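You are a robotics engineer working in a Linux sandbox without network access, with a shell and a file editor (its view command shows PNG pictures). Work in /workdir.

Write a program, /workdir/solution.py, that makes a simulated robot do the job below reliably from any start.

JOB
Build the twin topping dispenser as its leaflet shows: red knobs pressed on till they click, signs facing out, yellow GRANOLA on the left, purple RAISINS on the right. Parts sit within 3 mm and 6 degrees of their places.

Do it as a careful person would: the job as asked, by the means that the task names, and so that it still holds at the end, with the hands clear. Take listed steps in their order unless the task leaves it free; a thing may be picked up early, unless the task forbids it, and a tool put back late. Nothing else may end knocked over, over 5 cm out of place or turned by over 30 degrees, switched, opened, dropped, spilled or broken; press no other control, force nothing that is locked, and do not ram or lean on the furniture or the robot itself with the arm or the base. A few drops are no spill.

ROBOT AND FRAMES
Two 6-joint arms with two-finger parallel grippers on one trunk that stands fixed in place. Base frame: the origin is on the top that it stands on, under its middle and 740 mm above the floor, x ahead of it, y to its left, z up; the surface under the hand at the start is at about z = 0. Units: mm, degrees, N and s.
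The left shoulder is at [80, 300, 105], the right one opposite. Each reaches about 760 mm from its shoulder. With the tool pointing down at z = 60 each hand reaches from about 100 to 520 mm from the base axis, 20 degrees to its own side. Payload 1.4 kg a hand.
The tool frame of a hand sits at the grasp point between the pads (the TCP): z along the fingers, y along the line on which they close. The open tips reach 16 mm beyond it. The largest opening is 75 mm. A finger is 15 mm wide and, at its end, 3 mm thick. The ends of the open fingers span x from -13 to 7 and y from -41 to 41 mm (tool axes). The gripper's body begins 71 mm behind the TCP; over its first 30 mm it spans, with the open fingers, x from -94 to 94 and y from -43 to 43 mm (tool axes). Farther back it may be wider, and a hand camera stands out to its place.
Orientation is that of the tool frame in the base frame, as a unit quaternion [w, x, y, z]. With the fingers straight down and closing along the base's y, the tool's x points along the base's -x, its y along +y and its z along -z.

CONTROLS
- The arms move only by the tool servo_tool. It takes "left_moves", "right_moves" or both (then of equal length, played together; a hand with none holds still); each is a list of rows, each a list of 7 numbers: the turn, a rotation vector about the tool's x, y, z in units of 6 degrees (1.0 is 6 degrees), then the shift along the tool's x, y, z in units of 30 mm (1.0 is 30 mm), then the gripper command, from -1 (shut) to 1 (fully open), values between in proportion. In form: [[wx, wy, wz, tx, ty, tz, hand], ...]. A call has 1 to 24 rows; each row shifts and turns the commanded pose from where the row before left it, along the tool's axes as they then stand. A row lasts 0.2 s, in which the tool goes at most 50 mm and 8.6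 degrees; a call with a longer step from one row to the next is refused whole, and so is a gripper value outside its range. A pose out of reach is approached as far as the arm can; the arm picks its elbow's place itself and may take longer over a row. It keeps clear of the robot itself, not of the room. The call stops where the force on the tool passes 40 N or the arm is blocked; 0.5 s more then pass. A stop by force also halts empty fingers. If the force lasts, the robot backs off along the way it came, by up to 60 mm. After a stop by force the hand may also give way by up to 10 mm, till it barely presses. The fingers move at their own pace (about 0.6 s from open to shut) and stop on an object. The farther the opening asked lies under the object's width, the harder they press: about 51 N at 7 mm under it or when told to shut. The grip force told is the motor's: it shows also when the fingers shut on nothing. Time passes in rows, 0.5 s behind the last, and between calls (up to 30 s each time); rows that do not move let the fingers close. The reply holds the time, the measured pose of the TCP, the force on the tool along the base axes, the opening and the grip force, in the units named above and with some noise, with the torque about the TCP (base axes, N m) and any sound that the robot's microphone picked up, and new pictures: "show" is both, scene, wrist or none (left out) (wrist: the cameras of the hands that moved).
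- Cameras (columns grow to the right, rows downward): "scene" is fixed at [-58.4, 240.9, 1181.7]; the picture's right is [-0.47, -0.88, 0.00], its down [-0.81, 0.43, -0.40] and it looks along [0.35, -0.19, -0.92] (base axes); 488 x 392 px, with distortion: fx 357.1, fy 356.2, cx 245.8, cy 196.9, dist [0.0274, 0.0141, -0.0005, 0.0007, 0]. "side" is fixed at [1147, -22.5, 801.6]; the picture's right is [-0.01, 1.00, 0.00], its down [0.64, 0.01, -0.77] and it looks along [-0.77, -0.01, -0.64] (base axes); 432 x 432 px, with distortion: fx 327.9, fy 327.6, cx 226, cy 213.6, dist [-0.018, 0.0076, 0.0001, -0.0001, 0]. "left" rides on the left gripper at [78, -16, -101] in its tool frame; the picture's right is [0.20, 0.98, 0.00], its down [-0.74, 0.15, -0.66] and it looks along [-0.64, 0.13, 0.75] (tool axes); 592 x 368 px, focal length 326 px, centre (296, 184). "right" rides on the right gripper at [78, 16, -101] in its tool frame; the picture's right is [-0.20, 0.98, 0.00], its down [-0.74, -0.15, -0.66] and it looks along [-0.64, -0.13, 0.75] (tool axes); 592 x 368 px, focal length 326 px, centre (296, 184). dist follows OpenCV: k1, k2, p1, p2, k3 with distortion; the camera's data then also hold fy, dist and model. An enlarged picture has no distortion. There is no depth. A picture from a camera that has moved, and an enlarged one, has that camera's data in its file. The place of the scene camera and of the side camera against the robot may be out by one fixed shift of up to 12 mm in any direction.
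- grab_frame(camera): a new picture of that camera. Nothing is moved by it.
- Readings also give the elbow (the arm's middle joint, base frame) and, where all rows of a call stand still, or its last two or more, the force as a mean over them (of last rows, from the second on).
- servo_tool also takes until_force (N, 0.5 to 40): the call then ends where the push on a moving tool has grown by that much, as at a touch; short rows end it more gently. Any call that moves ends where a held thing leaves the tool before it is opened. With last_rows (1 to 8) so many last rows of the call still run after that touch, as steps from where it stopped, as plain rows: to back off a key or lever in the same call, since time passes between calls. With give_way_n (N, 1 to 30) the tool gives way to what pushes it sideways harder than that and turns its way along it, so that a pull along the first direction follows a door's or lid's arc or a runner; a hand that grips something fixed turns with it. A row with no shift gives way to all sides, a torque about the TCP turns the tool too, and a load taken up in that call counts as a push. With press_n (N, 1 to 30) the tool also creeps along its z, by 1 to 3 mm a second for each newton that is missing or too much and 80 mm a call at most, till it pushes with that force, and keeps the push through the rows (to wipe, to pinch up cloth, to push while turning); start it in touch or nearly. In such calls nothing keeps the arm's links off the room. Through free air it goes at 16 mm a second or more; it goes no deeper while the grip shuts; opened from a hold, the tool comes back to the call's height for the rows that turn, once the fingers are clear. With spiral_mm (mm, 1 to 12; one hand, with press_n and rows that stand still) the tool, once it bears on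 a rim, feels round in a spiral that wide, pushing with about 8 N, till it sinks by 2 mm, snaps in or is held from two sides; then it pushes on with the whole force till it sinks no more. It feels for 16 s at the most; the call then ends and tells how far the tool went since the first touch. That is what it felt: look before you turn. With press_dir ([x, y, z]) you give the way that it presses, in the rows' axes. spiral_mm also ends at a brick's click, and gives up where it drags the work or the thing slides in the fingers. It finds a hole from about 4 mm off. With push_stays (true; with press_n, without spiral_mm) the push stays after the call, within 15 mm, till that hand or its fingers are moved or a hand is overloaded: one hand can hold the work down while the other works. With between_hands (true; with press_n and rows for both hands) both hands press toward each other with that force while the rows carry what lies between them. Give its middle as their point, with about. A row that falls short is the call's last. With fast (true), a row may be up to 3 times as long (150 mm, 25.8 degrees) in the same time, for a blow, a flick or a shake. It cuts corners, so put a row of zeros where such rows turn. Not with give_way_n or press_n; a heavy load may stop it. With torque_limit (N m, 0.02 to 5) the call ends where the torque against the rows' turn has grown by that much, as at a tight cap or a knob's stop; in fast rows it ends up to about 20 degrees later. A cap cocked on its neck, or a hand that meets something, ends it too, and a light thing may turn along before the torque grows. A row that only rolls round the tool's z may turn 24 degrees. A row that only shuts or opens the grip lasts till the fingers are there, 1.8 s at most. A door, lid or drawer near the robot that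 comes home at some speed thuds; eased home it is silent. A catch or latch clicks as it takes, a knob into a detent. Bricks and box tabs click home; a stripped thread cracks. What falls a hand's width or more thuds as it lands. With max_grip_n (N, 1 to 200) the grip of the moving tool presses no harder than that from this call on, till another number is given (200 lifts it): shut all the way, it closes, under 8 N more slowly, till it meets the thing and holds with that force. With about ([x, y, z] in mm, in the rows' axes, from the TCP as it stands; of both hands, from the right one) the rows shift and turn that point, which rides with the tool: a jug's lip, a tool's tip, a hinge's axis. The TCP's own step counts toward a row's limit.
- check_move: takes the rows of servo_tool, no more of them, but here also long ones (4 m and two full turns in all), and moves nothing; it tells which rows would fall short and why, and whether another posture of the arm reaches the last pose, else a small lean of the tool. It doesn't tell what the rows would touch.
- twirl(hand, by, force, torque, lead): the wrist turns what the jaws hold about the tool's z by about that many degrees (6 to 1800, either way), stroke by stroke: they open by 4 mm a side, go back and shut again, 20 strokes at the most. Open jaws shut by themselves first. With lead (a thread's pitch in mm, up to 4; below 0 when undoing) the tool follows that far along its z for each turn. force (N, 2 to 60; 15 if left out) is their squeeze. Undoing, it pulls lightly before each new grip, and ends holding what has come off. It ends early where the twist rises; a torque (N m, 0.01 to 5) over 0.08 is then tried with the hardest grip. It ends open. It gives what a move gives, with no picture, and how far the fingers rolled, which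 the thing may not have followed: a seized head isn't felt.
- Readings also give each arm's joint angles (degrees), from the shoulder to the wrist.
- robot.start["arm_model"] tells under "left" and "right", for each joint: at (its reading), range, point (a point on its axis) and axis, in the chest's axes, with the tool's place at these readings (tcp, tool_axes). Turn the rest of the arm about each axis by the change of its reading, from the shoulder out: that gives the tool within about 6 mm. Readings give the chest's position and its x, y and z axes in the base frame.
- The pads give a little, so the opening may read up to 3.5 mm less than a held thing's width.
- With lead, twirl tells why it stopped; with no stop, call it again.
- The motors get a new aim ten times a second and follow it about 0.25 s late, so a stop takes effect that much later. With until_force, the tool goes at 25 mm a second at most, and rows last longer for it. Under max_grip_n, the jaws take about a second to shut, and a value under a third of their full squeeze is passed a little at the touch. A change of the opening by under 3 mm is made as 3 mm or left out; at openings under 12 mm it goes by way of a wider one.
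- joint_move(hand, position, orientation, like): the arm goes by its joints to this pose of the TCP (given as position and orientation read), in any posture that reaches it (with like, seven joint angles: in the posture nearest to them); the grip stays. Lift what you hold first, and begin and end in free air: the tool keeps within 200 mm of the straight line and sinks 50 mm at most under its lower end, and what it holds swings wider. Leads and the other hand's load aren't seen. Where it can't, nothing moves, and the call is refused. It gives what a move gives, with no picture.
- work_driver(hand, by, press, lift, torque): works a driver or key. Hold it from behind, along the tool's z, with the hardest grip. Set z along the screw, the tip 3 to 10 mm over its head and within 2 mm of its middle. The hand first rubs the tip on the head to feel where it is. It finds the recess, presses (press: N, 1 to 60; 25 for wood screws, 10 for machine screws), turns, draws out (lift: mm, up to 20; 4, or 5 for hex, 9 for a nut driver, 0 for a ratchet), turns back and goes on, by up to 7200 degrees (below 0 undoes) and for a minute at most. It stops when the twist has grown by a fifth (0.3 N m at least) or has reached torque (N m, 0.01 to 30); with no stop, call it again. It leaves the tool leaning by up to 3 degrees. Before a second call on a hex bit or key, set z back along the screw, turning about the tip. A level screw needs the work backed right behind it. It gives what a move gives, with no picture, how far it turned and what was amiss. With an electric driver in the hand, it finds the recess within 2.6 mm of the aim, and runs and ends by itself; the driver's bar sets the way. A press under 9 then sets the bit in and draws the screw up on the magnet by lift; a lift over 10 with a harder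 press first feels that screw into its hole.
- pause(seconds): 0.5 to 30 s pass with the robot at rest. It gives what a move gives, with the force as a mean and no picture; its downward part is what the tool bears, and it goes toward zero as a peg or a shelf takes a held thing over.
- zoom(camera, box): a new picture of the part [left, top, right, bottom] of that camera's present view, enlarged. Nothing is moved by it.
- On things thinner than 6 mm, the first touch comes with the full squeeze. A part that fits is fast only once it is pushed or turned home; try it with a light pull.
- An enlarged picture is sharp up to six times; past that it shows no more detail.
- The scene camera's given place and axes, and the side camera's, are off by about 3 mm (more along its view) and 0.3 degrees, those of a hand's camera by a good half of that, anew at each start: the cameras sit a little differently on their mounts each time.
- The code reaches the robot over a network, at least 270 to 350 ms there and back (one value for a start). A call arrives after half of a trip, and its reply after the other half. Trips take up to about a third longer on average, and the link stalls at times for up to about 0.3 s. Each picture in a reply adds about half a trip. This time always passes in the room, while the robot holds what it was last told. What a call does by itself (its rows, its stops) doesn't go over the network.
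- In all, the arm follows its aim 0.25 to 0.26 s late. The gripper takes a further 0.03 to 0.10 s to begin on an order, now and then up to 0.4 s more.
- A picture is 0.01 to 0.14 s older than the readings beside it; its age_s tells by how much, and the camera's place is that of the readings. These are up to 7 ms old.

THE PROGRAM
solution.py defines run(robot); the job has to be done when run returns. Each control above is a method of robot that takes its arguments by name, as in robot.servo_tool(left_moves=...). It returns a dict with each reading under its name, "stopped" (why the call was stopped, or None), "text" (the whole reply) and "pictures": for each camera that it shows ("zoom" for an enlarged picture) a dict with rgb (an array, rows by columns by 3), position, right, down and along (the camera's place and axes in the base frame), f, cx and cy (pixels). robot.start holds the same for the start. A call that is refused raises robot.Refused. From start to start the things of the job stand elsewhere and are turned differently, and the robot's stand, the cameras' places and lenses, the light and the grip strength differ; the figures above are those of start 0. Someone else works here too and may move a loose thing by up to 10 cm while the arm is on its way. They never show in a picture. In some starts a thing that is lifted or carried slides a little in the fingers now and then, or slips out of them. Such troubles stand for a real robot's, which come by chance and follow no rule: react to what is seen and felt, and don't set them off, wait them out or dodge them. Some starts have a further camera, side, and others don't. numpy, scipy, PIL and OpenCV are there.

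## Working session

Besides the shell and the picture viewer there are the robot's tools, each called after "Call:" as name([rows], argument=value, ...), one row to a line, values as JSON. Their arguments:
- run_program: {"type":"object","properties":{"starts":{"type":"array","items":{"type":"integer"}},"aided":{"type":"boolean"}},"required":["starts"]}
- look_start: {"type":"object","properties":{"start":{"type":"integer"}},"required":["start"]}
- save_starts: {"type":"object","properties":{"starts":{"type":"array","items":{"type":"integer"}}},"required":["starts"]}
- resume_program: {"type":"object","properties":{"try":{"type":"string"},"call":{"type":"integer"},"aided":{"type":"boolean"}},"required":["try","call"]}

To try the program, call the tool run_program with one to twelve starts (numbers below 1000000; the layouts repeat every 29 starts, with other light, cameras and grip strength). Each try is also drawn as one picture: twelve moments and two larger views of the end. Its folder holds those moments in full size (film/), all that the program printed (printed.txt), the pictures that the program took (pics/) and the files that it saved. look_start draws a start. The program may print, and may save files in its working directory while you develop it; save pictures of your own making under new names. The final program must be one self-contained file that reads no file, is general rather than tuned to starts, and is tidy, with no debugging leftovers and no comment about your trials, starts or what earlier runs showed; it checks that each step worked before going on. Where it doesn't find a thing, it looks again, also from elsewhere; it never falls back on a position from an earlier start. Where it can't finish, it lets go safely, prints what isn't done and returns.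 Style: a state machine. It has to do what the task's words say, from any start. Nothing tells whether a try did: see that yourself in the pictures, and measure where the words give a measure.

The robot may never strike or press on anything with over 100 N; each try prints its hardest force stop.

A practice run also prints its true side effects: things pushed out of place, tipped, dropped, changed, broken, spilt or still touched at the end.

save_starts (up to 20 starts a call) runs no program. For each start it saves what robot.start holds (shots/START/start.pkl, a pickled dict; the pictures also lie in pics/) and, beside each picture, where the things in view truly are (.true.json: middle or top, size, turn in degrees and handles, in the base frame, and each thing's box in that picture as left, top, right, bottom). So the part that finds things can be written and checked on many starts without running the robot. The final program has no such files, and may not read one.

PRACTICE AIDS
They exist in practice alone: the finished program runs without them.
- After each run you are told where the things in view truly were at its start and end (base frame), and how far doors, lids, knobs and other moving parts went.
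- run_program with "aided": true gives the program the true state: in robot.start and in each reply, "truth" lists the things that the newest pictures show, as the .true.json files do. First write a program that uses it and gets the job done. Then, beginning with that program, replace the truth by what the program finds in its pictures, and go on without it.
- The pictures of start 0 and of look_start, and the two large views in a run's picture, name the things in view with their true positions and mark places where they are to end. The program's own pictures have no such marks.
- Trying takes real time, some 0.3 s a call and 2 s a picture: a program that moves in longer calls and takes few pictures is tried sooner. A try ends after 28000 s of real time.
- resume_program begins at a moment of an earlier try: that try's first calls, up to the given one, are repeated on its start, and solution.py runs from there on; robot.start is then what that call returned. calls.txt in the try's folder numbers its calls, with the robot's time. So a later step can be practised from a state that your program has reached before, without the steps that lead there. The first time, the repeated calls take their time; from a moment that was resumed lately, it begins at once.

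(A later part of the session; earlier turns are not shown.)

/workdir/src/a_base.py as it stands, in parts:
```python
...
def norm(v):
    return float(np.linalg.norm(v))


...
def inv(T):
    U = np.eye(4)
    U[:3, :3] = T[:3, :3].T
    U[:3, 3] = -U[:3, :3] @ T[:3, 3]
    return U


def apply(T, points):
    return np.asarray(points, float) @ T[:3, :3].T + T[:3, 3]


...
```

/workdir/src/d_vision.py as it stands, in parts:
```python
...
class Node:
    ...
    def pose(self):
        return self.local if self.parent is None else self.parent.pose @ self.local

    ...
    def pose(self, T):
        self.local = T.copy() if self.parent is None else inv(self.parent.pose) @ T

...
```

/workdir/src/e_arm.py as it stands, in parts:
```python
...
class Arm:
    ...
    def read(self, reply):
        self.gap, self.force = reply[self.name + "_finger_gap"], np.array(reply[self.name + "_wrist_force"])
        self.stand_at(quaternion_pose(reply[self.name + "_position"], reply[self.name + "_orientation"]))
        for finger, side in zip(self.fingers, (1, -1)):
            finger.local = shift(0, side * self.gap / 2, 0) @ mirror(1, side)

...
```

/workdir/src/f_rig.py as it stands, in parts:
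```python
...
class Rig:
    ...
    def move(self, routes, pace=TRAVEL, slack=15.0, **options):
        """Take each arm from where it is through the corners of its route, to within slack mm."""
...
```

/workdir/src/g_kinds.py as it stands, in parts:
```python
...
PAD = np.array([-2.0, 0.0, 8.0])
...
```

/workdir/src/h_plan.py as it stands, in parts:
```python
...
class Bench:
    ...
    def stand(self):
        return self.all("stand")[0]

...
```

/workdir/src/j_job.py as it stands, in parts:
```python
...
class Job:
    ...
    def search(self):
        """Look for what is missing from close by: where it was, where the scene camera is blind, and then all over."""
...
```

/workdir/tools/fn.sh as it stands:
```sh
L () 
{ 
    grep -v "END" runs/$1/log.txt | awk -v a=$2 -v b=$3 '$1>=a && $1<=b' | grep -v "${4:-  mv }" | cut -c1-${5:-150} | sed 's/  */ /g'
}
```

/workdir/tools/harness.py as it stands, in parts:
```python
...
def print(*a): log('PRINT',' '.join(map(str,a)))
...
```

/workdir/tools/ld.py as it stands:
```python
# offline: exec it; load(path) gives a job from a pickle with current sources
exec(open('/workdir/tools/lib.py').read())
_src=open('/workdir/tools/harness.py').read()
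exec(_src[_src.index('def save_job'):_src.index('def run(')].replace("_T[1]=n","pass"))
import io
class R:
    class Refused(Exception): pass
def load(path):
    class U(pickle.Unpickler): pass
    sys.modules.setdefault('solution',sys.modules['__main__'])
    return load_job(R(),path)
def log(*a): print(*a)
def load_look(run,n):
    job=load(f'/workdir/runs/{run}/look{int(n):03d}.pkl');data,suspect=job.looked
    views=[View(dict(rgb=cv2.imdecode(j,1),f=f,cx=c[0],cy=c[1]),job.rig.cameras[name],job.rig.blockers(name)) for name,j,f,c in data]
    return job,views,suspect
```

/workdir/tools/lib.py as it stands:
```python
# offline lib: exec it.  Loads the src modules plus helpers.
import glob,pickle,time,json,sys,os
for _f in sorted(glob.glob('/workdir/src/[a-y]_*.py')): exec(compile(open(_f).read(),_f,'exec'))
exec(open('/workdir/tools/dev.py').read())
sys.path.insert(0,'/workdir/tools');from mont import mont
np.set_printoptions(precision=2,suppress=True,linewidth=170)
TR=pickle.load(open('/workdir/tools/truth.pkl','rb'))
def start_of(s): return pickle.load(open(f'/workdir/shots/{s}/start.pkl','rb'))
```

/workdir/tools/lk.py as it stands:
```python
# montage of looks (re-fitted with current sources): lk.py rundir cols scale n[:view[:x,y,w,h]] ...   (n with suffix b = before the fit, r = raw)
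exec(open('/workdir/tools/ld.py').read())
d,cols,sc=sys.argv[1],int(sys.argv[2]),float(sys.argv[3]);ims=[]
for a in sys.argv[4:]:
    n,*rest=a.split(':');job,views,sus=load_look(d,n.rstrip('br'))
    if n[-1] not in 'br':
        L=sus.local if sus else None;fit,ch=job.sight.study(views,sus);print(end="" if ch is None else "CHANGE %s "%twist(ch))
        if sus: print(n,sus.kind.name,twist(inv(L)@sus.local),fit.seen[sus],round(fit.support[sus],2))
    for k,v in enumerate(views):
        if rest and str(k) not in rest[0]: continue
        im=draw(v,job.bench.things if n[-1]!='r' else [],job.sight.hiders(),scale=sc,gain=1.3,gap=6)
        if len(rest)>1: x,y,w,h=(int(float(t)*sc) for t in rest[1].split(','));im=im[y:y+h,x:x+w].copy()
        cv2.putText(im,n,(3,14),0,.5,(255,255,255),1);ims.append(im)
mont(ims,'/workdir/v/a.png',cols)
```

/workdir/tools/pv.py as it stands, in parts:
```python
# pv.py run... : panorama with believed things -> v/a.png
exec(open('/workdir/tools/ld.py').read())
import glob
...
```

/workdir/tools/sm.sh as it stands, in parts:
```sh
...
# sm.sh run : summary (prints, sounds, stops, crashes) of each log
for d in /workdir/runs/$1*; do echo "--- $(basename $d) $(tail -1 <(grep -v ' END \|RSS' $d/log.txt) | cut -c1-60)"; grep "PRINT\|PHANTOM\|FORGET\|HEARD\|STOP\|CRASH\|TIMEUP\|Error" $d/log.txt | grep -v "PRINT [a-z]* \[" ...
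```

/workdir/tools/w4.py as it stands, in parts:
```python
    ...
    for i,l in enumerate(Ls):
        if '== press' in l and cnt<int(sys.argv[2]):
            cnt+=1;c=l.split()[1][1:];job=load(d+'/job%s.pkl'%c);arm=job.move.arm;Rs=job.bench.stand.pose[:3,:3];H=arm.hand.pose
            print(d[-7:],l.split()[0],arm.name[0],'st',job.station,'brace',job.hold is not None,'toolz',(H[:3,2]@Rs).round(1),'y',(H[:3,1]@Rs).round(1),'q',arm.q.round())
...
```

View /workdir/v/a.png

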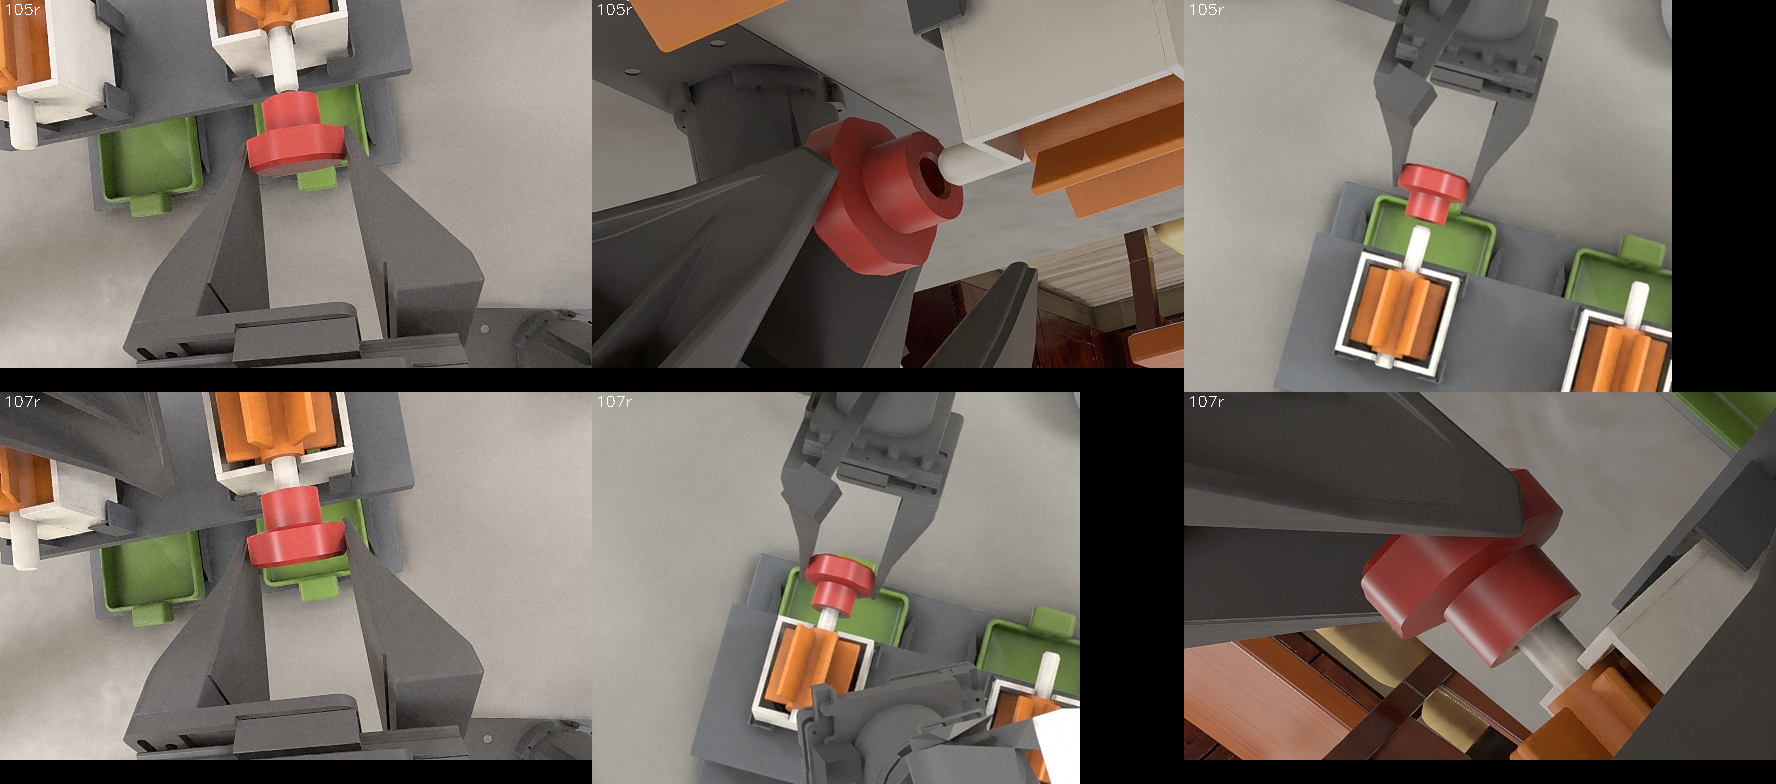

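```bash
cd /workdir; cat > /tmp/p.py <<'E'
exec(open('/workdir/tools/ld.py').read())
import glob,re
for d in sorted(glob.glob('runs/02[789]_*')+glob.glob('runs/03[01]_*')):
    if not os.path.exists(d+'/log.txt'): continue
    L=open(d+'/log.txt').read().split('\n')
    for i,l in enumerate(L):
        if '== press' in l:
            c=re.search(r' c(\d+) ',l)[1];hand=l.split()[5][0]
            Fs=[];snapd=False;ch='';brace=''
            for m in L[max(0,i-3):i]:
                if ' mv ' in m and ' mv '+hand not in m: brace=re.search(r'F (\[.*?\])',m)[1]
            for m in L[i+1:i+60]:
                if 'HEARD' in m: snapd=True;n=len(Fs)
                if ' mv '+hand in m and not ch: Fs.append(np.array(re.search(r'F \[(.*?)\]',m)[1].split(),float))
                if 'CHANGE' in m and not ch: ch='C'+m.split('CHANGE')[1]
                if ' look' in m: ch+=' d'+re.search(r'd (\[.*?\])',m)[1];break
            try:
                job=load(d+'/job%s.pkl'%c);R=job.bench.stand.pose[:3,:3];H=job.move.arm.hand.pose
                k=np.argmax(np.linalg.norm(Fs,axis=1))
                g=apply(inv(job.move.thing.pose),apply(H,PAD))
                print(d[5:],hand,'snap' if snapd else 'NONE','steps',k+1,'F',(-Fs[k]@R).round(),'y',(H[:3,1]@R).round(1),'z',(H[:3,2]@R).round(1),'pad',g.round(),re.sub(' +',' ',brace),re.sub(' +',' ',ch))
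            except Exception as e: print(d,c,'err',e)
E
python /tmp/p.py
```

```text
027_start3 l snap steps 7 F [  1.  16. -10.] y [-0.9 -0.   0.5] z [-0.3  0.8 -0.5] pad [-0.  0. 22.] [-0.6 1.2 24.3]  d[-0.1 -0.5 -0.1 0.2 -0.1 0.2]
runs/027_start3 1167 err 'numpy.ndarray' object is not callable
runs/028_start0 647 err 'numpy.ndarray' object is not callable
runs/028_start0 721 err 'numpy.ndarray' object is not callable
runs/028_start0 780 err 'numpy.ndarray' object is not callable
runs/028_start0 830 err 'numpy.ndarray' object is not callable
runs/028_start0 883 err 'numpy.ndarray' object is not callable
runs/028_start0 935 err 'numpy.ndarray' object is not callable
runs/028_start0 983 err 'numpy.ndarray' object is not callable
runs/028_start0 1036 err 'numpy.ndarray' object is not callable
runs/028_start0 1092 err 'numpy.ndarray' object is not callable
runs/028_start0 1149 err 'numpy.ndarray' object is not callable
runs/028_start0 1195 err 'numpy.ndarray' object is not callable
runs/028_start10 432 err 'numpy.ndarray' object is not callable
runs/028_start10 528 err 'numpy.ndarray' object is not callable
runs/028_start3 598 err 'numpy.ndarray' object is not callable
runs/028_start3 689 err 'numpy.ndarray' object is not callable
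runs/028_start5 574 err 'numpy.ndarray' object is not callable
runs/028_start5 645 err 'numpy.ndarray' object is not callable
runs/031_start33 542 err 'numpy.ndarray' object is not callable
runs/031_start33 638 err 'numpy.ndarray' object is not callable
runs/031_start36 584 err 'numpy.ndarray' object is not callable
runs/031_start38 559 err 'numpy.ndarray' object is not callable
runs/031_start46 688 err 'numpy.ndarray' object is not callable
runs/031_start46 790 err 'numpy.ndarray' object is not callable
runs/031_start49 487 err 'numpy.ndarray' object is not callable
runs/031_start49 564 err 'numpy.ndarray' object is not callable
runs/031_start54 442 err 'numpy.ndarray' object is not callable
runs/031_start54 533 err 'numpy.ndarray' object is not callable
```

```bash
cd /workdir; python - <<'E'
s=open('/tmp/p.py').read().split('\n')
open('/tmp/p.py','w').write('\n'.join(s[:2]+['def main():']+['  '+l for l in s[2:]]+['main()']))
E
python /tmp/p.py
```

```text
027_start3 l snap steps 7 F [  1.  16. -10.] y [-0.9 -0.   0.5] z [-0.3  0.8 -0.5] pad [-0.  0. 22.] [-0.6 1.2 24.3]  d[-0.1 -0.5 -0.1 0.2 -0.1 0.2]
027_start3 l snap steps 7 F [ -0.  21. -12.] y [-1.  0. -0.] z [ 0.   0.3 -1. ] pad [-0. -0. 22.] [-0.6 -0.9 7.3]  d[ 0.0 0.0 -0.1 0.1 0.0 0.1]
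028_start0 r snap steps 5 F [ 1. 15. -9.] y [-1.   0.   0.2] z [-0.1  0.8 -0.6] pad [-1. -1. 21.] [ 2.5 1.7 26.4]  d[-0.2 0.1 0.1 -0.1 -0.1 -0.2]
028_start0 r NONE steps 11 F [  1.  24. -16.] y [ 0.3 -0.  -1. ] z [-0.7  0.7 -0.2] pad [-0.  0. 21.] [ 0.2 -0.1 25.3]  d[ 0.2 0.2 -0.2 -0.0 0.1 -0.1]
028_start0 r NONE steps 10 F [  2.  26. -13.] y [ 0.3 -0.  -1. ] z [-0.7  0.7 -0.2] pad [-0.  0. 21.] [ 0.1 0.3 25.9]  d[-0.1 0.0 -0.2 0.1 0.0 -0.0]
028_start0 r NONE steps 11 F [  3.  22. -14.] y [ 0.3 -0.  -1. ] z [-0.7  0.7 -0.2] pad [-0.  0. 21.] [ 0.2 -0.2 24.7]  d[-0.1 -0.0 -0.1 0.1 -0.2 -0.1]
028_start0 r NONE steps 11 F [  1.  27. -16.] y [ 0.3 -0.  -1. ] z [-0.7  0.7 -0.2] pad [-0.  0. 21.] [-0.7 -1.9 26.5]  d[-0.1 -0.1 -0.1 0.2 -0.4 0.1]
028_start0 r NONE steps 11 F [  3.  25. -13.] y [ 0.3 -0.  -1. ] z [-0.7  0.7 -0.2] pad [-0.  0. 21.] [-0.9 1.4 24.0]  d[-0.1 -0.0 -0.2 0.1 -0.5 -0.0]
028_start0 r NONE steps 10 F [  1.  23. -14.] y [ 0.3 -0.  -1. ] z [-0.7  0.7 -0.2] pad [-0.  0. 21.] [-0.5 1.2 23.4]  d[-0.2 0.0 -0.1 0.1 -0.3 -0.1]
028_start0 r NONE steps 11 F [  1.  29. -13.] y [ 0.3 -0.  -0.9] z [-0.7  0.7 -0.2] pad [-0.  0. 21.] [-1.7 1.0 23.7]  d[-0.1 -0.0 -0.3 0.1 -0.2 -0.1]
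028_start0 r NONE steps 11 F [  4.  25. -12.] y [ 0.3 -0.  -0.9] z [-0.7  0.7 -0.2] pad [-0. -0. 21.] [ 0.2 -0.3 26.4]  d[ 0.0 -0.1 -0.2 0.1 -0.3 -0.1]
028_start0 r NONE steps 10 F [ -1.  27. -12.] y [ 0.3 -0.  -0.9] z [-0.7  0.7 -0.3] pad [-0.  0. 21.] [ 0.0 0.3 25.4]  d[ 0.0 -0.0 -0.2 0.1 -0.2 -0.0]
028_start0 r NONE steps 10 F [  2.  27. -13.] y [ 0.4 -0.  -0.9] z [-0.7  0.7 -0.3] pad [-0. -0. 21.] [ 0.2 1.2 25.1] 
028_start10 l snap steps 7 F [ -3.  15. -10.] y [ 0.5 -0.   0.9] z [ 0.6  0.7 -0.3] pad [-0.  0. 22.] [-0.6 -0.7 25.3]  d[ 0.1 0.1 -0.1 -0.1 0.1 0.0]
028_start10 l snap steps 7 F [ -1.  19. -12.] y [-0.9 -0.  -0.5] z [ 0.4  0.5 -0.8] pad [-0. -0. 20.] [ 1.1 -2.3 26.9]  d[ 0.2 0.4 0.0 -0.3 0.2 -0.3]
028_start3 l snap steps 5 F [ 1. 12. -6.] y [-0.9 -0.   0.5] z [-0.3  0.8 -0.5] pad [-1.  1. 21.] [ 2.1 -0.4 25.4]  d[ 0.0 -0.2 -0.1 0.1 -0.1 0.1]
028_start3 l snap steps 7 F [-2. 21. -9.] y [-1. -0. -0.] z [ 0.   0.3 -1. ] pad [-1. -1. 21.] [0.0 0.4 6.4]  d[ 0.1 0.1 -0.2 -0.0 -0.0 -0.0]
028_start5 l snap steps 6 F [-1. 16. -8.] y [ 1.  -0.   0.3] z [ 0.2  0.7 -0.7] pad [-0. -1. 22.] [-0.4 1.3 26.5]  d[ 0.1 -0.1 0.1 0.0 0.3 -0.1]
028_start5 l snap steps 7 F [  0.  20. -10.] y [ 1.  -0.   0.3] z [ 0.2  0.7 -0.7] pad [ 1.  1. 25.] [ 1.1 0.3 27.6]  d[ 0.2 -0.1 -0.2 0.1 0.1 -0.0]
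031_start33 l snap steps 6 F [ 1. 17. -8.] y [ 0. -0.  1.] z [0.7 0.7 0. ] pad [-0.  1. 21.] [0.7 0.7 8.7]  d[-0.1 -0.1 -0.7 -0.1 -0.2 -0.2]
031_start33 r snap steps 5 F [-1. 17. -7.] y [-1.  0.  0.] z [-0.   0.3 -0.9] pad [-0.  1. 20.] [ 0.6 -1.0 24.9]  d[ 0.1 0.1 0.0 -0.0 -0.0 0.2]
031_start36 r NONE steps 13 F [  2.  28. -17.] y [ 1. -0.  0.] z [ 0.   0.7 -0.7] pad [-1.  1. 26.] [-0.4 1.0 23.7] C [-7.1 -3.9 -0.9 1.6 -2.6 0.5] d[-1.1 -0.5 0.1 0.2 -0.6 0.2]
031_start38 r snap steps 6 F [-0. 16. -8.] y [0.9 0.  0.5] z [ 0.5 -0.3 -0.8] pad [-0. -0. 21.] [ 3.4 -2.5 25.5]  d[-0.1 -0.0 0.1 0.1 0.1 0.1]
031_start46 l snap steps 6 F [ 0. 17. -9.] y [ 0.8 -0.  -0.5] z [-0.5 -0.1 -0.8] pad [ 0. -1. 22.] [ 0.7 -1.2 26.4]  d[ 0.4 0.1 0.6 -0.0 0.1 -0.0]
031_start46 r snap steps 6 F [-1. 16. -9.] y [0.9 0.  0.5] z [ 0.5 -0.1 -0.9] pad [ 0.  1. 21.] [ 0.4 -0.5 27.2]  d[-0.1 0.2 0.2 -0.1 -0.1 -0.2]
031_start49 l snap steps 5 F [ 1. 13. -7.] y [-1.  -0.   0.3] z [-0.2  0.8 -0.6] pad [-1.  0. 20.] [ 0.6 1.3 23.8]  d[-0.3 -0.3 0.1 0.1 -0.1 0.3]
031_start49 r snap steps 6 F [ 0. 15. -9.] y [ 0.2  0.  -1. ] z [-0.7  0.7 -0.2] pad [-0. -0. 23.] [-0.5 -1.0 22.9]  d[-0.0 -0.0 -0.0 0.1 -0.2 -0.2]
031_start54 l snap steps 13 F [  2.  19. -14.] y [-1. -0.  0.] z [-0.   1.  -0.3] pad [ 0.  0. 21.] [-1.3 1.4 24.7]  d[ 0.2 -1.2 0.3 -0.1 -0.0 0.2]
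031_start54 l snap steps 12 F [ -3.  25. -17.] y [ 0.5 -0.   0.9] z [ 0.6  0.7 -0.4] pad [-1.  2. 21.] [ 0.4 1.8 25.8] 
```

```bash
cd /workdir; . tools/fn.sh; grep -n "HEARD\|== press\|== insert knob\|== grasp knob" runs/028_start0/log.txt | cut -c1-110 | head -20; L 031_start54 660 712 xxx | cut -c1-120 | tail -26; L 031_start54 790 860 xxx | cut -c1-130 | tail -34
```

```text
570: 906.7 c601 == grasp knob right st 0  cost 1.5 w 41 [  0.0 -32.0   0.0] [ 0.0 -4.0  0.0] cpu 76
601: 943.3 c634 == insert knob right st 0  cost 1.3 w 41 [  0.0 -32.0   0.0] [ 0.0 -4.0  0.0] cpu 78
612: 962.5 c647 == press knob right st 0  cost 1.3 w 41 [  0.0 -32.0   0.0] [ 0.0 -4.0  0.0] cpu 78
618: 974.0 c659 HEARD heard: snap
637:1008.9 c679 == grasp knob right st 1  cost 2.5 w 41 [  0.0 -32.0   0.0] [ 0.0 -4.0  0.0] cpu 79
666:1053.5 c709 == insert knob right st 1  cost 2.3 w 41 [  0.0 -32.0   0.0] [ 0.0 -4.0  0.0] cpu 82
676:1073.6 c721 == press knob right st 1  cost 2.3 w 41 [  0.0 -32.0   0.0] [ 0.0 -4.0  0.0] cpu 82
710:1115.3 c767 == insert knob right st 1  cost 2.3 w 41 [  0.0 -32.0   0.0] [ 0.0 -4.0  0.0] cpu 84
721:1131.8 c780 == press knob right st 1  cost 2.3 w 41 [  0.0 -32.0   0.0] [ 0.0 -4.0  0.0] cpu 84
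748:1166.4 c818 == insert knob right st 1  cost 2.3 w 41 [  0.0 -32.0   0.0] [ 0.0 -4.0  0.0] cpu 85
758:1182.3 c830 == press knob right st 1  cost 2.3 w 41 [  0.0 -32.0   0.0] [ 0.0 -4.0  0.0] cpu 86
786:1218.2 c869 == insert knob right st 1  cost 2.3 w 41 [  0.0 -32.0   0.0] [ 0.0 -4.0  0.0] cpu 87
798:1235.6 c883 == press knob right st 1  cost 2.3 w 41 [  0.0 -32.0   0.0] [ 0.0 -4.0  0.0] cpu 88
827:1273.0 c923 == insert knob right st 1  cost 2.3 w 41 [  0.0 -32.0   0.0] [ 0.0 -4.0  0.0] cpu 89
837:1288.1 c935 == press knob right st 1  cost 2.3 w 41 [  0.0 -32.0   0.0] [ 0.0 -4.0  0.0] cpu 89
862:1321.8 c970 == insert knob right st 1  cost 2.3 w 41 [  0.0 -32.0   0.0] [ 0.0 -4.0  0.0] cpu 90
873:1338.2 c983 == press knob right st 1  cost 2.3 w 41 [  0.0 -32.0   0.0] [ 0.0 -4.0  0.0] cpu 91
902:1375.3 c1023 == insert knob right st 1  cost 2.3 w 41 [  0.0 -32.0   0.0] [ 0.0 -4.0  0.0] cpu 92
913:1391.7 c1036 == press knob right st 1  cost 2.3 w 41 [  0.0 -32.0   0.0] [ 0.0 -4.0  0.0] cpu 92
945:1432.2 c1080 == insert knob right st 1  cost 2.3 w 41 [  0.0 -32.0   0.0] [ 0.0 -4.0  0.0] cpu 94
 660.3 c431 mv l n4 lag [ 0.2 0.1 -0.1 -0.3 0.4 -0.7] F [-1.3 2.1 1.5] gap 40.6
 660.3 c431 == brace knob left st 0 cost 1.1 w 41 [ 0.0 -32.0 0.0] [ 0.0 -4.0 0.0] cpu 45
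 663.9 c433 mv r n11 lag [ 0.2 0.0 -0.0 2.1 1.4 1.3] F [2.5 2.6 1.6] gap 0.0
 664.9 c434 mv r n1 lag [ 0.1 -0.1 0.1 -1.2 0.4 0.3] F [-1.8 -1.8 -0.5] gap 0.0
 664.9 c435 look86 ri 0.2s d [ 0.0 0.0 0.0 -0.0 -0.0 0.0] *189/0.49 whe 175/0.26 whe 28/0.13
 667.4 c436 mv r n5 lag [-1.2 0.6 -0.1 -1.9 -3.5 -3.3] F [1.4 1.9 2.7] gap 0.0
 669.9 c438 mv r n6 lag [ -6.5 4.2 -0.8 -11.0 -21.7 -27.5] F [-2.9 -1.1 4.5] gap 0.0
 672.7 c440 mv r n8 lag [-15.3 7.7 -0.7 -23.1 -49.2 -62.7] F [-0.3 2.4 17.8] gap 0.0
 675.0 c442 mv r n6 lag [-21.3 10.3 -0.5 -33.8 -71.7 -76.9] F [-1.3 1.4 24.7] gap 0.0
 675.0 c442 == press knob left st 0 cost 1.1 w 41 [ 0.0 -32.0 0.0] [ 0.0 -4.0 0.0] cpu 46
 676.6 c444 mv l n2 lag [ 0.9 0.2 0.1 -0.6 2.1 -2.3] F [-0.5 -1.1 0.4] gap 40.6
 678.4 c446 mv l n3 lag [ 2.4 1.3 -0.0 -1.2 6.7 -7.8] F [-2.4 -0.6 2.4] gap 40.6
 679.8 c448 mv l n1 lag [ 2.1 1.1 0.7 0.2 7.8 -8.2] F [-7.6 -1.6 5.0] gap 40.6
 681.4 c450 mv l n2 lag [ 2.4 1.5 1.1 0.8 10.0 -10.8] F [-8.5 -1.3 4.6] gap 40.6
 682.8 c452 mv l n1 lag [ 2.7 1.5 1.7 1.5 11.9 -11.8] F [-13.1 1.3 4.2] gap 40.6
 686.1 c454 mv l n10 lag [ 2.9 1.4 1.6 2.0 13.9 -13.3] F [-11.5 1.0 5.7] gap 40.6
 689.4 c456 mv l n11 lag [ 4.2 2.0 1.9 0.9 18.1 -17.4] F [-10.9 -0.9 7.6] gap 40.6
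 692.8 c458 mv l n10 lag [ 4.8 2.2 1.9 -0.1 19.8 -19.2] F [-9.9 0.7 7.1] gap 40.6
 696.3 c460 mv l n10 lag [ 5.8 3.0 1.9 -1.3 20.9 -23.4] F [-10.1 -2.8 9.3] gap 40.3
 699.5 c462 mv l n10 lag [ 5.4 2.8 2.1 -0.5 21.5 -22.0] F [-11.2 0.1 9.8] gap 40.3
 703.0 c464 mv l n11 lag [ 6.9 3.2 1.7 -1.4 24.2 -25.9] F [-14.3 -2.2 11.4] gap 40.3
 706.5 c466 mv l n11 lag [ 7.0 3.7 2.3 -1.1 27.4 -27.6] F [-18.8 -2.6 14.7] gap 40.3
 709.6 c468 HEARD heard: snap
 709.6 c468 mv l n10 lag [ 7.5 3.5 3.0 -0.6 29.4 -29.4] F [-19.4 2.0 14.3] gap 40.3
 711.4 c469 mv l n5 lag [ 0.2 -0.2 0.3 -0.4 0.6 0.1] F [ 1.7 0.3 -2.1] gap 40.3
 792.2 c527 mv r n6 lag [-0.3 -0.4 -0.0 0.6 -0.1 -1.1] F [ 0.9 -1.5 2.1] gap 0.0
 794.6 c529 mv r n6 lag [ -6.4 0.4 -2.3 1.8 -5.1 -29.5] F [-2.9 1.5 7.9] gap 0.0
 797.2 c531 mv r n7 lag [-15.3 -0.0 -4.6 0.6 -18.7 -68.9] F [-0.8 2.5 16.3] gap 0.0
 799.6 c533 mv r n6 lag [-22.0 -0.4 -5.4 -2.8 -30.4 -94.3] F [ 0.4 1.8 25.8] gap 0.0
 799.6 c533 == press knob left st 1 cost 1.2 w 41 [ 0.0 -32.0 0.0] [ 0.0 -4.0 0.0] cpu 49
 801.8 c535 mv l n5 lag [ 2.5 0.7 1.3 2.1 9.3 -10.0] F [-1.7 -3.2 2.1] gap 40.3
 803.8 c537 mv l n4 lag [ 4.6 1.0 3.5 6.6 20.0 -18.8] F [-3.1 -4.4 3.4] gap 40.3
 805.6 c539 mv l n3 lag [ 6.5 1.5 4.8 8.2 27.8 -25.8] F [-7.9 -1.3 4.8] gap 40.3
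 807.4 c541 mv l n3 lag [ 7.5 1.8 6.0 10.7 34.3 -29.9] F [-10.1 -1.4 6.2] gap 40.3
 809.2 c543 mv l n3 lag [ 8.9 2.1 7.7 13.3 42.5 -35.0] F [-12.6 -2.5 7.7] gap 40.3
 812.8 c545 mv l n12 lag [ 10.4 2.3 9.2 14.9 50.7 -40.3] F [-14.0 -2.2 8.5] gap 40.3
 816.5 c547 mv l n12 lag [ 12.0 2.5 10.4 15.8 57.8 -44.8] F [-15.2 -2.4 10.5] gap 40.3
 820.0 c549 mv l n12 lag [ 13.0 2.7 11.4 16.8 64.5 -48.7] F [-15.6 -1.0 9.5] gap 40.3
 823.6 c551 mv l n12 lag [ 14.7 2.9 12.7 17.8 74.1 -52.1] F [-18.8 -1.5 11.6] gap 40.3
 827.3 c553 mv l n12 lag [ 16.4 2.9 14.3 18.1 83.1 -57.1] F [-21.7 -5.2 13.5] gap 40.3
 830.9 c555 mv l n12 lag [ 18.4 3.4 15.3 18.1 90.9 -62.3] F [-22.0 -2.7 15.5] gap 40.3
 834.5 c557 mv l n12 lag [ 19.9 3.4 16.2 19.2 97.9 -65.3] F [-25.1 -2.8 16.5] gap 40.3
 836.5 c559 STOP stopped in row 5 (left hand): the force on the tool passed its limit at 43 N (the readings are from after the sto
 836.5 c559 HEARD heard: snap
 836.5 c559 PRINT press: the move stopped: stopped in row 5 (left hand): the force on the tool passed its limit at 43 N (the readi
 836.5 c559 == recover knob left st 1 cost 1.2 w 41 [ 0.0 -32.0 0.0] [ 0.0 -4.0 0.0] cpu 50
 837.7 c560 mv l n1 lag [-2.5 -0.5 -1.2 -2.3 -6.9 7.4] F [0.6 0.1 0.4] gap 50.5
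 839.6 c561 mv l n5 lag [ -4.0 -1.0 -2.4 -3.2 -11.3 12.8] F [ 1.3 0.5 -0.4] gap 50.5
 839.6 c561 PRINT recover: the left arm is held back
 839.6 c561 == recover knob left st 1 cost 1.2 w 41 [ 0.0 -32.0 0.0] [ 0.0 -4.0 0.0] cpu 50
 841.2 c562 mv l n1 lag [-3.0 -0.7 -1.9 -0.7 -9.7 9.1] F [-1.2 1.6 1.0] gap 58.6
 848.1 c564 mv l n26 lag [ 19.8 1.7 13.5 9.2 90.9 -55.0] F [-15.5 -11.4 12.5] gap 59.8
 848.1 c564 PRINT back_off: the left arm is held back
 849.5 c565 mv l n1 lag [ 2.1 0.1 1.1 2.0 8.1 -8.2] F [-3.9 -1.4 2.1] gap 58.6
 857.3 c567 mv l n30 lag [ 17.7 2.5 12.9 7.8 86.7 -53.6] F [-16.9 -11.5 14.3] gap 60.1
 857.3 c567 PRINT back_off: the left arm is held back
 858.7 c568 mv l n1 lag [ 1.9 -0.0 0.8 2.3 6.3 -7.3] F [-5.0 1.4 3.4] gap 58.9
```

```bash
cd /workdir; grep -h "STOP\|TEXT" runs/031*/log.txt | cut -c1-520 | awk '{k=$3 $4 $5 $8 $9 $10 $11 $12 $13 $14; if (c[k]++<2) print}' | head -24; sed -n 555,566p runs/031_start54/calls.txt | cut -c1-300
```

```text
 187.2 c95 TEXT right hand would fall short: row 8, 9, 10, 11, 12, 13, 14, 15, 16, 17, 18, 19, 20, 21, 22, 23, 24 (row 8: the arm would meet the other arm; short by 26.0 mm and 8.0 degrees; no clear posture reaches the last pose from here; it does with the tool turned by [13.0, -2.0, 6.0] degrees about the base axes)
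 211.3 c109 TEXT right hand would fall short: row 9, 10, 11, 12, 13, 14, 15, 16, 17, 18, 19, 20, 21, 22, 23, 24 (row 9: the arm would meet the other arm; short by 40.0 mm and 6.0 degrees; no clear posture reaches the last pose from here; it does with the tool turned by [13.0, -2.0, 7.0] degrees about the base axes)
 320.3 c184 TEXT left hand would fall short: row 14, 15, 16, 17, 18, 19, 20, 21, 22, 23, 24 (row 14: the arm would meet the other arm; short by 4.0 mm and 0.0 degrees; another posture of the arm reaches the last pose)
 108.2 c46 TEXT right hand would fall short: row 9, 10, 11, 12, 13, 14, 15, 16, 17, 18, 19, 20, 21, 22, 23, 24 (row 9: the arm would meet the other arm; short by 107.0 mm and 24.0 degrees; no clear posture reaches the last pose from here)
 170.1 c78 TEXT left hand would fall short: row 12, 13, 14, 15, 16, 17, 18, 19, 20, 21, 22, 23, 24 (row 12: the arm would meet the other arm; short by 31.0 mm and 3.0 degrees; no clear posture reaches the last pose from here; it does with the tool turned by [-24.0, -16.0, -8.0] degrees about the base axes)
 193.0 c85 TEXT right hand would fall short: row 12, 13, 14, 15, 16, 17, 18, 19, 20, 21, 22, 23, 24 (row 12: the arm would meet the other arm; short by 8.0 mm and 1.0 degrees; no clear posture reaches the last pose from here; it does with the tool turned by [7.0, -13.0, 0.0] degrees about the base axes)
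 302.5 c162 TEXT right hand would fall short: row 10, 11, 12, 13, 14, 15, 16, 17, 18, 19, 20, 21, 22, 23, 24 (row 10: the arm would meet the other arm; short by 86.0 mm and 22.0 degrees; no clear posture reaches the last pose from here)
 316.9 c172 TEXT right hand would fall short: row 10, 11, 12, 13, 14, 15, 16, 17, 18, 19, 20, 21, 22, 23, 24 (row 10: the arm would meet the other arm; short by 76.0 mm and 19.0 degrees; no clear posture reaches the last pose from here)
 717.8 c491 TEXT left hand would fall short: row 15, 16, 17, 18, 23 (row 15: the arm would meet the other arm; short by 11.0 mm and 1.0 degrees; another posture of the arm reaches the last pose)
 717.8 c492 TEXT left hand would fall short: row 17, 18, 19, 20, 21, 22, 23, 24 (row 17: the arm would meet the robot's body; short by 6.0 mm and 1.0 degrees; no clear posture reaches the last pose from here)
 717.8 c494 TEXT left hand would fall short: row 19, 20, 23, 24 (row 19: the arm would meet the robot's body; short by 10.0 mm and 0.0 degrees; no clear posture reaches the last pose from here; it does with the tool turned by [0.0, -13.0, 8.0] degrees about the base axes)
 717.8 c496 TEXT left hand would fall short: row 17, 19, 20, 22, 23, 24 (row 17: the arm would meet the robot's body; short by 3.0 mm and 0.0 degrees; no clear posture reaches the last pose from here)
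 717.8 c498 TEXT left hand would fall short: row 17, 18, 19, 20, 21, 22, 23, 24 (row 17: the arm would meet the robot's body; short by 3.0 mm and 1.0 degrees; no clear posture reaches the last pose from here)
 717.8 c499 TEXT left hand would fall short: row 15, 16, 17, 18 (row 15: the arm would meet the other arm; short by 11.0 mm and 1.0 degrees; another posture of the arm reaches the last pose)
 873.4 c541 TEXT right hand would fall short: row 4, 5, 6, 7 (row 4: the arm would meet the robot's body; short by 6.0 mm and 1.0 degrees; no clear posture reaches the last pose from here; it does with the tool turned by [-6.0, 14.0, -1.0] degrees about the base axes)
 873.4 c542 TEXT right hand would fall short: row 4, 5, 6, 7, 8, 9, 10, 11, 12 (row 4: the arm would meet the robot's body; short by 5.0 mm and 1.0 degrees; no clear posture reaches the last pose from here; it does with the tool turned by [-26.0, 12.0, -10.0] degrees about the base axes)
 900.5 c564 TEXT right hand would fall short: row 15, 16, 17, 18, 19, 20, 21, 22, 23, 24 (row 15: the arm would meet the other arm; short by 36.0 mm and 0.0 degrees; no clear posture reaches the last pose from here; it does with the tool turned by [-25.0, 6.0, -15.0] degrees about the base axes)
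1214.4 c777 TEXT right hand would fall short: row 7, 8, 9, 10, 11, 12, 13, 14, 15, 16, 17, 18, 19, 20, 21, 22, 23, 24 (row 7: the arm would meet the other arm; short by 18.0 mm and 8.0 degrees; another posture of the arm reaches the last pose)
 270.1 c159 TEXT right hand would fall short: row 16, 17, 18, 19, 20, 21, 22, 23, 24 (row 16: the arm would meet the other arm; short by 17.0 mm and 1.0 degrees; no clear posture reaches the last pose from here; it does with the tool turned by [-3.0, -13.0, -6.0] degrees about the base axes)
 349.4 c208 TEXT left hand out of reach, approached as far as the arm can: row 2 (row 2: the arm would meet the robot's body; short by 5.0 mm and 0.0 degrees)
 351.6 c210 TEXT left hand out of reach, approached as far as the arm can: row 1 (row 1: the arm would meet the robot's body; short by 4.0 mm and 1.0 degrees)
 372.1 c233 TEXT left hand would fall short: row 19, 20, 21, 23, 24 (row 19: the arm would meet the robot's body; short by 4.0 mm and 0.0 degrees; no clear posture reaches the last pose from here; it does with the tool turned by [-1.0, -15.0, 1.0] degrees about the base axes)
 372.1 c235 TEXT right hand would fall short: row 17, 18, 19, 20, 21, 22, 23, 24 (row 17: the arm would meet the robot's body; short by 10.0 mm and 1.0 degrees; no clear posture reaches the last pose from here)
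 372.1 c237 TEXT right hand would fall short: row 12, 13, 14, 15, 16, 17, 18, 19, 20, 21, 22, 23, 24 (row 12: the arm would meet the robot's body; short by 54.0 mm and 8.0 degrees; no clear posture reaches the last pose from here)
555 830.9 s servo_tool
556 831.2 s check_move
557 834.5 s servo_tool
558 834.8 s check_move
559 836.5 s servo_tool
560 837.7 s servo_tool
561 839.6 s servo_tool
562 841.2 s servo_tool
563 846.9 s servo_tool
564 848.1 s servo_tool
565 849.5 s servo_tool
566 855.2 s servo_tool
```

```bash
cd /workdir; . tools/fn.sh; L 031_start46 236 345 xxx | cut -c1-150; L 031_start36 335 375 xxx | cut -c1-220
```

```text
 246.2 c119 mv l n36 lag [-0.2 -0.5 0.6 -1.1 -0.9 -2.7] F [ 2.8 -2.8 -5.6] gap 75.0
 255.9 c121 mv r n40 lag [ 0.3 -0.4 -0.1 -1.5 0.0 -1.2] F [-0.3 -1.3 3.4] gap 75.0
 255.9 c130 ADD housing [ 227.0 -260.7 20.0] 1.44 
 255.9 c130 == choose cpu 24
 255.9 c130 == confirm cpu 24
 271.0 c132 mv r n37 lag [ 0.2 -0.2 -0.4 1.2 -0.8 2.4] F [ 0.6 -0.3 0.2] gap 75.0
 271.0 c133 look25 ri 0.1s d [-0.0 0.0 0.2 -0.2 0.1 0.0] *139/0.76 
 271.0 c133 proof hou? 139/0.76
 271.0 c133 RATE housing 0.76
 271.0 c133 == choose cpu 25
 271.0 c135 == approach pan left st 1 cost 12.0 w 27 [120.0 -25.0 40.0] [0.0 1.5 0.7] cpu 26
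 283.8 c137 mv l n43 lag [ 0.1 -0.5 -0.0 1.9 1.8 1.4] F [-2.0 -0.9 -1.1] gap 45.0
 283.8 c138 look26 le 0.1s d [-0.0 0.0 0.3 -0.0 -0.2 -0.0] *46/0.53 
 287.2 c139 mv l n10 lag [ -0.1 9.0 1.4 -22.4 11.8 -44.2] F [ 3.9 -4.9 19.9] gap 44.7
 287.2 c139 PRINT approach: the left arm is held back
 287.2 c139 == recover pan left st 1 cost 12.0 w 27 [120.0 -25.0 40.0] [0.0 1.5 0.7] cpu 26
 288.5 c140 mv l n1 lag [ 0.2 0.6 0.1 -1.6 1.2 -1.6] F [5.5 1.0 5.0] gap 45.0
 291.1 c141 mv l n9 lag [ 0.8 -0.5 -0.0 0.7 1.5 3.1] F [ 0.4 -1.4 -0.1] gap 45.0
 291.1 c141 == survey cpu 26
 301.9 c143 mv l n44 lag [ 0.5 -0.6 0.8 -4.8 -0.9 1.2] F [ 0.2 -0.7 -2.2] gap 45.0
 311.0 c145 mv r n37 lag [ 0.2 -0.0 -0.1 -0.2 0.4 0.3] F [ 1.8 1.7 -5.7] gap 75.0
 311.0 c154 == choose cpu 27
 311.0 c156 == approach pan left st 1 cost 13.8 w 2 [120.0 -25.0 40.0] [0.0 1.5 0.7] cpu 28
 328.8 c158 mv l n44 lag [0.3 0.0 0.1 0.9 1.7 3.0] F [ 0.3 -0.4 1.9] gap 20.1
 329.9 c159 mv l n1 lag [ 0.2 -0.5 -0.2 -0.1 -0.4 2.3] F [-1.7 0.3 -2.1] gap 20.1
 329.9 c160 look27 le 0.1s d [ 0.0 0.0 -0.1 -0.1 0.0 -0.0] *66/0.47 hop 238/0.29
 333.5 c161 mv l n11 lag [ -2.4 9.8 1.8 -35.6 -1.8 -29.9] F [ 4.7 -3.7 14.7] gap 19.5
 333.5 c161 PRINT approach: the left arm is held back
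 333.5 c161 == recover pan left st 1 cost 13.8 w 2 [120.0 -25.0 40.0] [0.0 1.5 0.7] cpu 28
 334.8 c162 mv l n1 lag [-0.1 1.1 0.1 -3.1 0.1 -1.5] F [-3.0 -0.6 0.4] gap 19.8
 337.2 c163 mv l n8 lag [ 0.2 0.1 0.1 -1.7 0.9 2.8] F [0.6 0.5 0.9] gap 20.1
 337.2 c163 == survey cpu 28
 338.3 c201 mv r n17 lag [-0.1 -0.7 -0.6 -4.1 2.9 -2.1] F [ 2.0 0.9 -3.2] gap 66.3
 341.7 c202 mv l n13 lag [ 0.1 0.1 -0.1 1.5 1.3 0.5] F [-1.3 6.4 -2.9] gap 75.0
 341.7 c203 look37 le 0.1s d [-0.0 0.0 0.3 -0.2 0.0 0.0] *67/0.62 
 345.0 c204 mv l n9 lag [ 0.7 0.3 -0.5 -3.1 1.5 -5.5] F [-1.1 6.7 -0.8] gap 75.0
 346.1 c205 mv l n1 lag [ 0.7 0.2 -0.5 -2.7 1.5 -5.3] F [1.8 0.2 3.5] gap 75.0
 346.1 c206 look38 le 0.1s d [-0.0 0.0 0.1 -0.1 0.1 0.0] *111/0.63 
 346.1 c206 == grasp chute left st 0 cost 3.3 w 57 [ 0.0 0.0 62.0] [ 0.0 0.0 16.0] cpu 26
 348.1 c207 mv l n3 lag [ 0.7 0.3 0.1 -0.5 0.2 -8.4] F [0.6 1.2 1.5] gap 75.0
 349.4 c208 TEXT left hand out of reach, approached as far as the arm can: row 2 (row 2: the arm would meet the robot's body; short by 5.0 mm and 0.0 
 349.4 c208 PRINT grasp: the move stopped: out of reach
 349.4 c208 == recover chute left st 0 cost 3.3 w 57 [ 0.0 0.0 62.0] [ 0.0 0.0 16.0] cpu 26
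 350.4 c209 mv l n1 lag [-0.1 0.0 0.0 -0.1 -0.1 0.3] F [-0.1 0.1 0.9] gap 75.0
 351.6 c210 TEXT left hand out of reach, approached as far as the arm can: row 1 (row 1: the arm would meet the robot's body; short by 4.0 mm and 1.0 
 351.6 c210 PRINT back_off: the move stopped: out of reach
 352.7 c211 mv l n1 lag [ 0.0 0.0 0.0 -0.0 -0.1 0.1] F [ 0.7 -0.2 0.3] gap 75.0
 353.7 c212 TEXT left hand out of reach, approached as far as the arm can: row 1 (row 1: the arm would meet the robot's body; short by 4.0 mm and 1.0 
 353.7 c212 PRINT back_off: the move stopped: out of reach
 354.8 c213 mv l n1 lag [-0.1 0.0 0.2 0.0 -0.0 0.3] F [-0.2 1.3 1.3] gap 75.0
 357.1 c214 mv l n7 lag [-1.0 -0.1 0.2 0.4 1.1 7.4] F [ 1.1 1.1 -2.6] gap 75.0
 357.1 c214 == survey cpu 26
 372.1 c217 mv l n59 lag [-0.9 -0.1 0.2 -5.5 10.3 -7.0] F [-0.8 -1.2 -2.1] gap 75.0
 372.1 c229 == choose cpu 27
 372.1 c231 TEXT left hand would fall short: row 17, 18, 19, 20, 21, 22, 23, 24 (row 17: the arm would meet the robot's body; short by 5.0 mm and 0.0 
 372.1 c231 == choose cpu 27
 372.1 c233 TEXT left hand would fall short: row 19, 20, 21, 23, 24 (row 19: the arm would meet the robot's body; short by 4.0 mm and 0.0 degrees; no 
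 372.1 c233 == choose cpu 28
 372.1 c235 TEXT right hand would fall short: row 17, 18, 19, 20, 21, 22, 23, 24 (row 17: the arm would meet the robot's body; short by 10.0 mm and 1.
 372.1 c235 == choose cpu 28
 372.1 c237 TEXT right hand would fall short: row 12, 13, 14, 15, 16, 17, 18, 19, 20, 21, 22, 23, 24 (row 12: the arm would meet the robot's body; sho
 372.1 c237 == choose cpu 28
 372.1 c239 TEXT left hand would fall short: row 17, 18, 19, 20, 21, 22, 23, 24 (row 17: the arm would meet the robot's body; short by 7.0 mm and 0.0 
 372.1 c239 == choose cpu 29
 372.1 c241 TEXT right hand would fall short: row 17, 18, 19, 20, 21, 22, 23, 24 (row 17: the arm would meet the robot's body; short by 12.0 mm and 2.
 372.1 c241 == choose cpu 30
 372.1 c243 TEXT right hand would fall short: row 12, 13, 14, 15, 16, 17, 18, 19, 20, 21, 22, 23, 24 (row 12: the arm would meet the robot's body; sho
 372.1 c243 == choose cpu 31
 372.1 c245 TEXT left hand would fall short: row 17, 18, 19, 20, 21, 22, 23, 24 (row 17: the arm would meet the robot's body; short by 5.0 mm and 0.0 
 372.1 c245 == choose cpu 32
 372.1 c247 TEXT left hand would fall short: row 19, 20, 21, 22, 23, 24 (row 19: the arm would meet the robot's body; short by 21.0 mm and 0.0 degrees
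 372.1 c247 == choose cpu 33
 372.1 c249 TEXT left hand would fall short: row 17, 18, 19, 20, 21, 22, 23, 24 (row 17: the arm would meet the robot's body; short by 10.0 mm and 0.0
 372.1 c249 == choose cpu 33
 372.1 c251 TEXT left hand would fall short: row 17, 18, 19, 20, 21, 22, 23, 24 (row 17: the arm would meet the robot's body; short by 3.0 mm and 0.0 
 372.1 c251 == choose cpu 34
 372.1 c253 TEXT left hand would fall short: row 12, 17, 18, 19, 20, 21, 22, 23, 24 (row 12: the arm would meet the robot's body; short by 10.0 mm and
 372.1 c253 == choose cpu 35
 372.1 c255 TEXT right hand would fall short: row 11, 12, 13, 14, 15, 16, 17, 18, 19, 20, 21, 22, 23, 24 (row 11: the arm would meet the robot's body;
 372.1 c255 == choose cpu 36
 372.1 c257 TEXT right hand would fall short: row 12, 13, 14, 15, 16, 17, 18, 19, 20, 21, 22, 23, 24 (row 12: the arm would meet the robot's body; sho
 372.1 c257 == choose cpu 37
 372.1 c259 TEXT right hand would fall short: row 17, 18, 19, 20, 21, 22, 23, 24 (row 17: the arm would meet the robot's body; short by 13.0 mm and 2.
 372.1 c259 == choose cpu 38
 372.1 c261 TEXT right hand would fall short: row 12, 13, 14, 15, 16, 17, 18, 19, 20, 21, 22, 23, 24 (row 12: the arm would meet the robot's body; sho
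 372.1 c261 == choose cpu 39
 372.1 c263 TEXT right hand would fall short: row 17, 18, 19, 20, 21, 22, 23, 24 (row 17: the arm would meet the robot's body; short by 14.0 mm and 3.
 372.1 c263 == choose cpu 39
 372.1 c265 TEXT left hand would fall short: row 17, 18, 19, 20, 21, 22, 23, 24 (row 17: the arm would meet the robot's body; short by 11.0 mm and 1.0
 372.1 c265 == choose cpu 40
 372.1 c267 == approach chute left st 0 cost 8.7 w 57 [ 0.0 0.0 62.0] [ 0.0 0.0 16.0] cpu 41
```

```bash
cd /workdir; grep -h "STOP" runs/031_start54/log.txt runs/031_start41/log.txt | cut -c1-600 | head -3; python tools/lk.py 031_start46 2 1.2 26b 27b; cat tools/ld.py | head -40
```

```text
 836.5 c559 STOP stopped in row 5 (left hand): the force on the tool passed its limit at 43 N (the readings are from after the stop); the commanded pose is now the measured one
 333.5 c219 STOP stopped in row 1 (right hand): the held thing left the tool; the commanded pose is now the measured one
# offline: exec it; load(path) gives a job from a pickle with current sources
exec(open('/workdir/tools/lib.py').read())
_src=open('/workdir/tools/harness.py').read()
exec(_src[_src.index('def save_job'):_src.index('def run(')].replace("_T[1]=n","pass"))
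import io
class R:
    class Refused(Exception): pass
def load(path):
    class U(pickle.Unpickler): pass
    sys.modules.setdefault('solution',sys.modules['__main__'])
    return load_job(R(),path)
def log(*a): print(*a)
def load_look(run,n):
    job=load(f'/workdir/runs/{run}/look{int(n):03d}.pkl');data,suspect=job.looked
    views=[View(dict(rgb=cv2.imdecode(j,1),f=f,cx=c[0],cy=c[1]),job.rig.cameras[name],job.rig.blockers(name)) for name,j,f,c in data]
    return job,views,suspect
```

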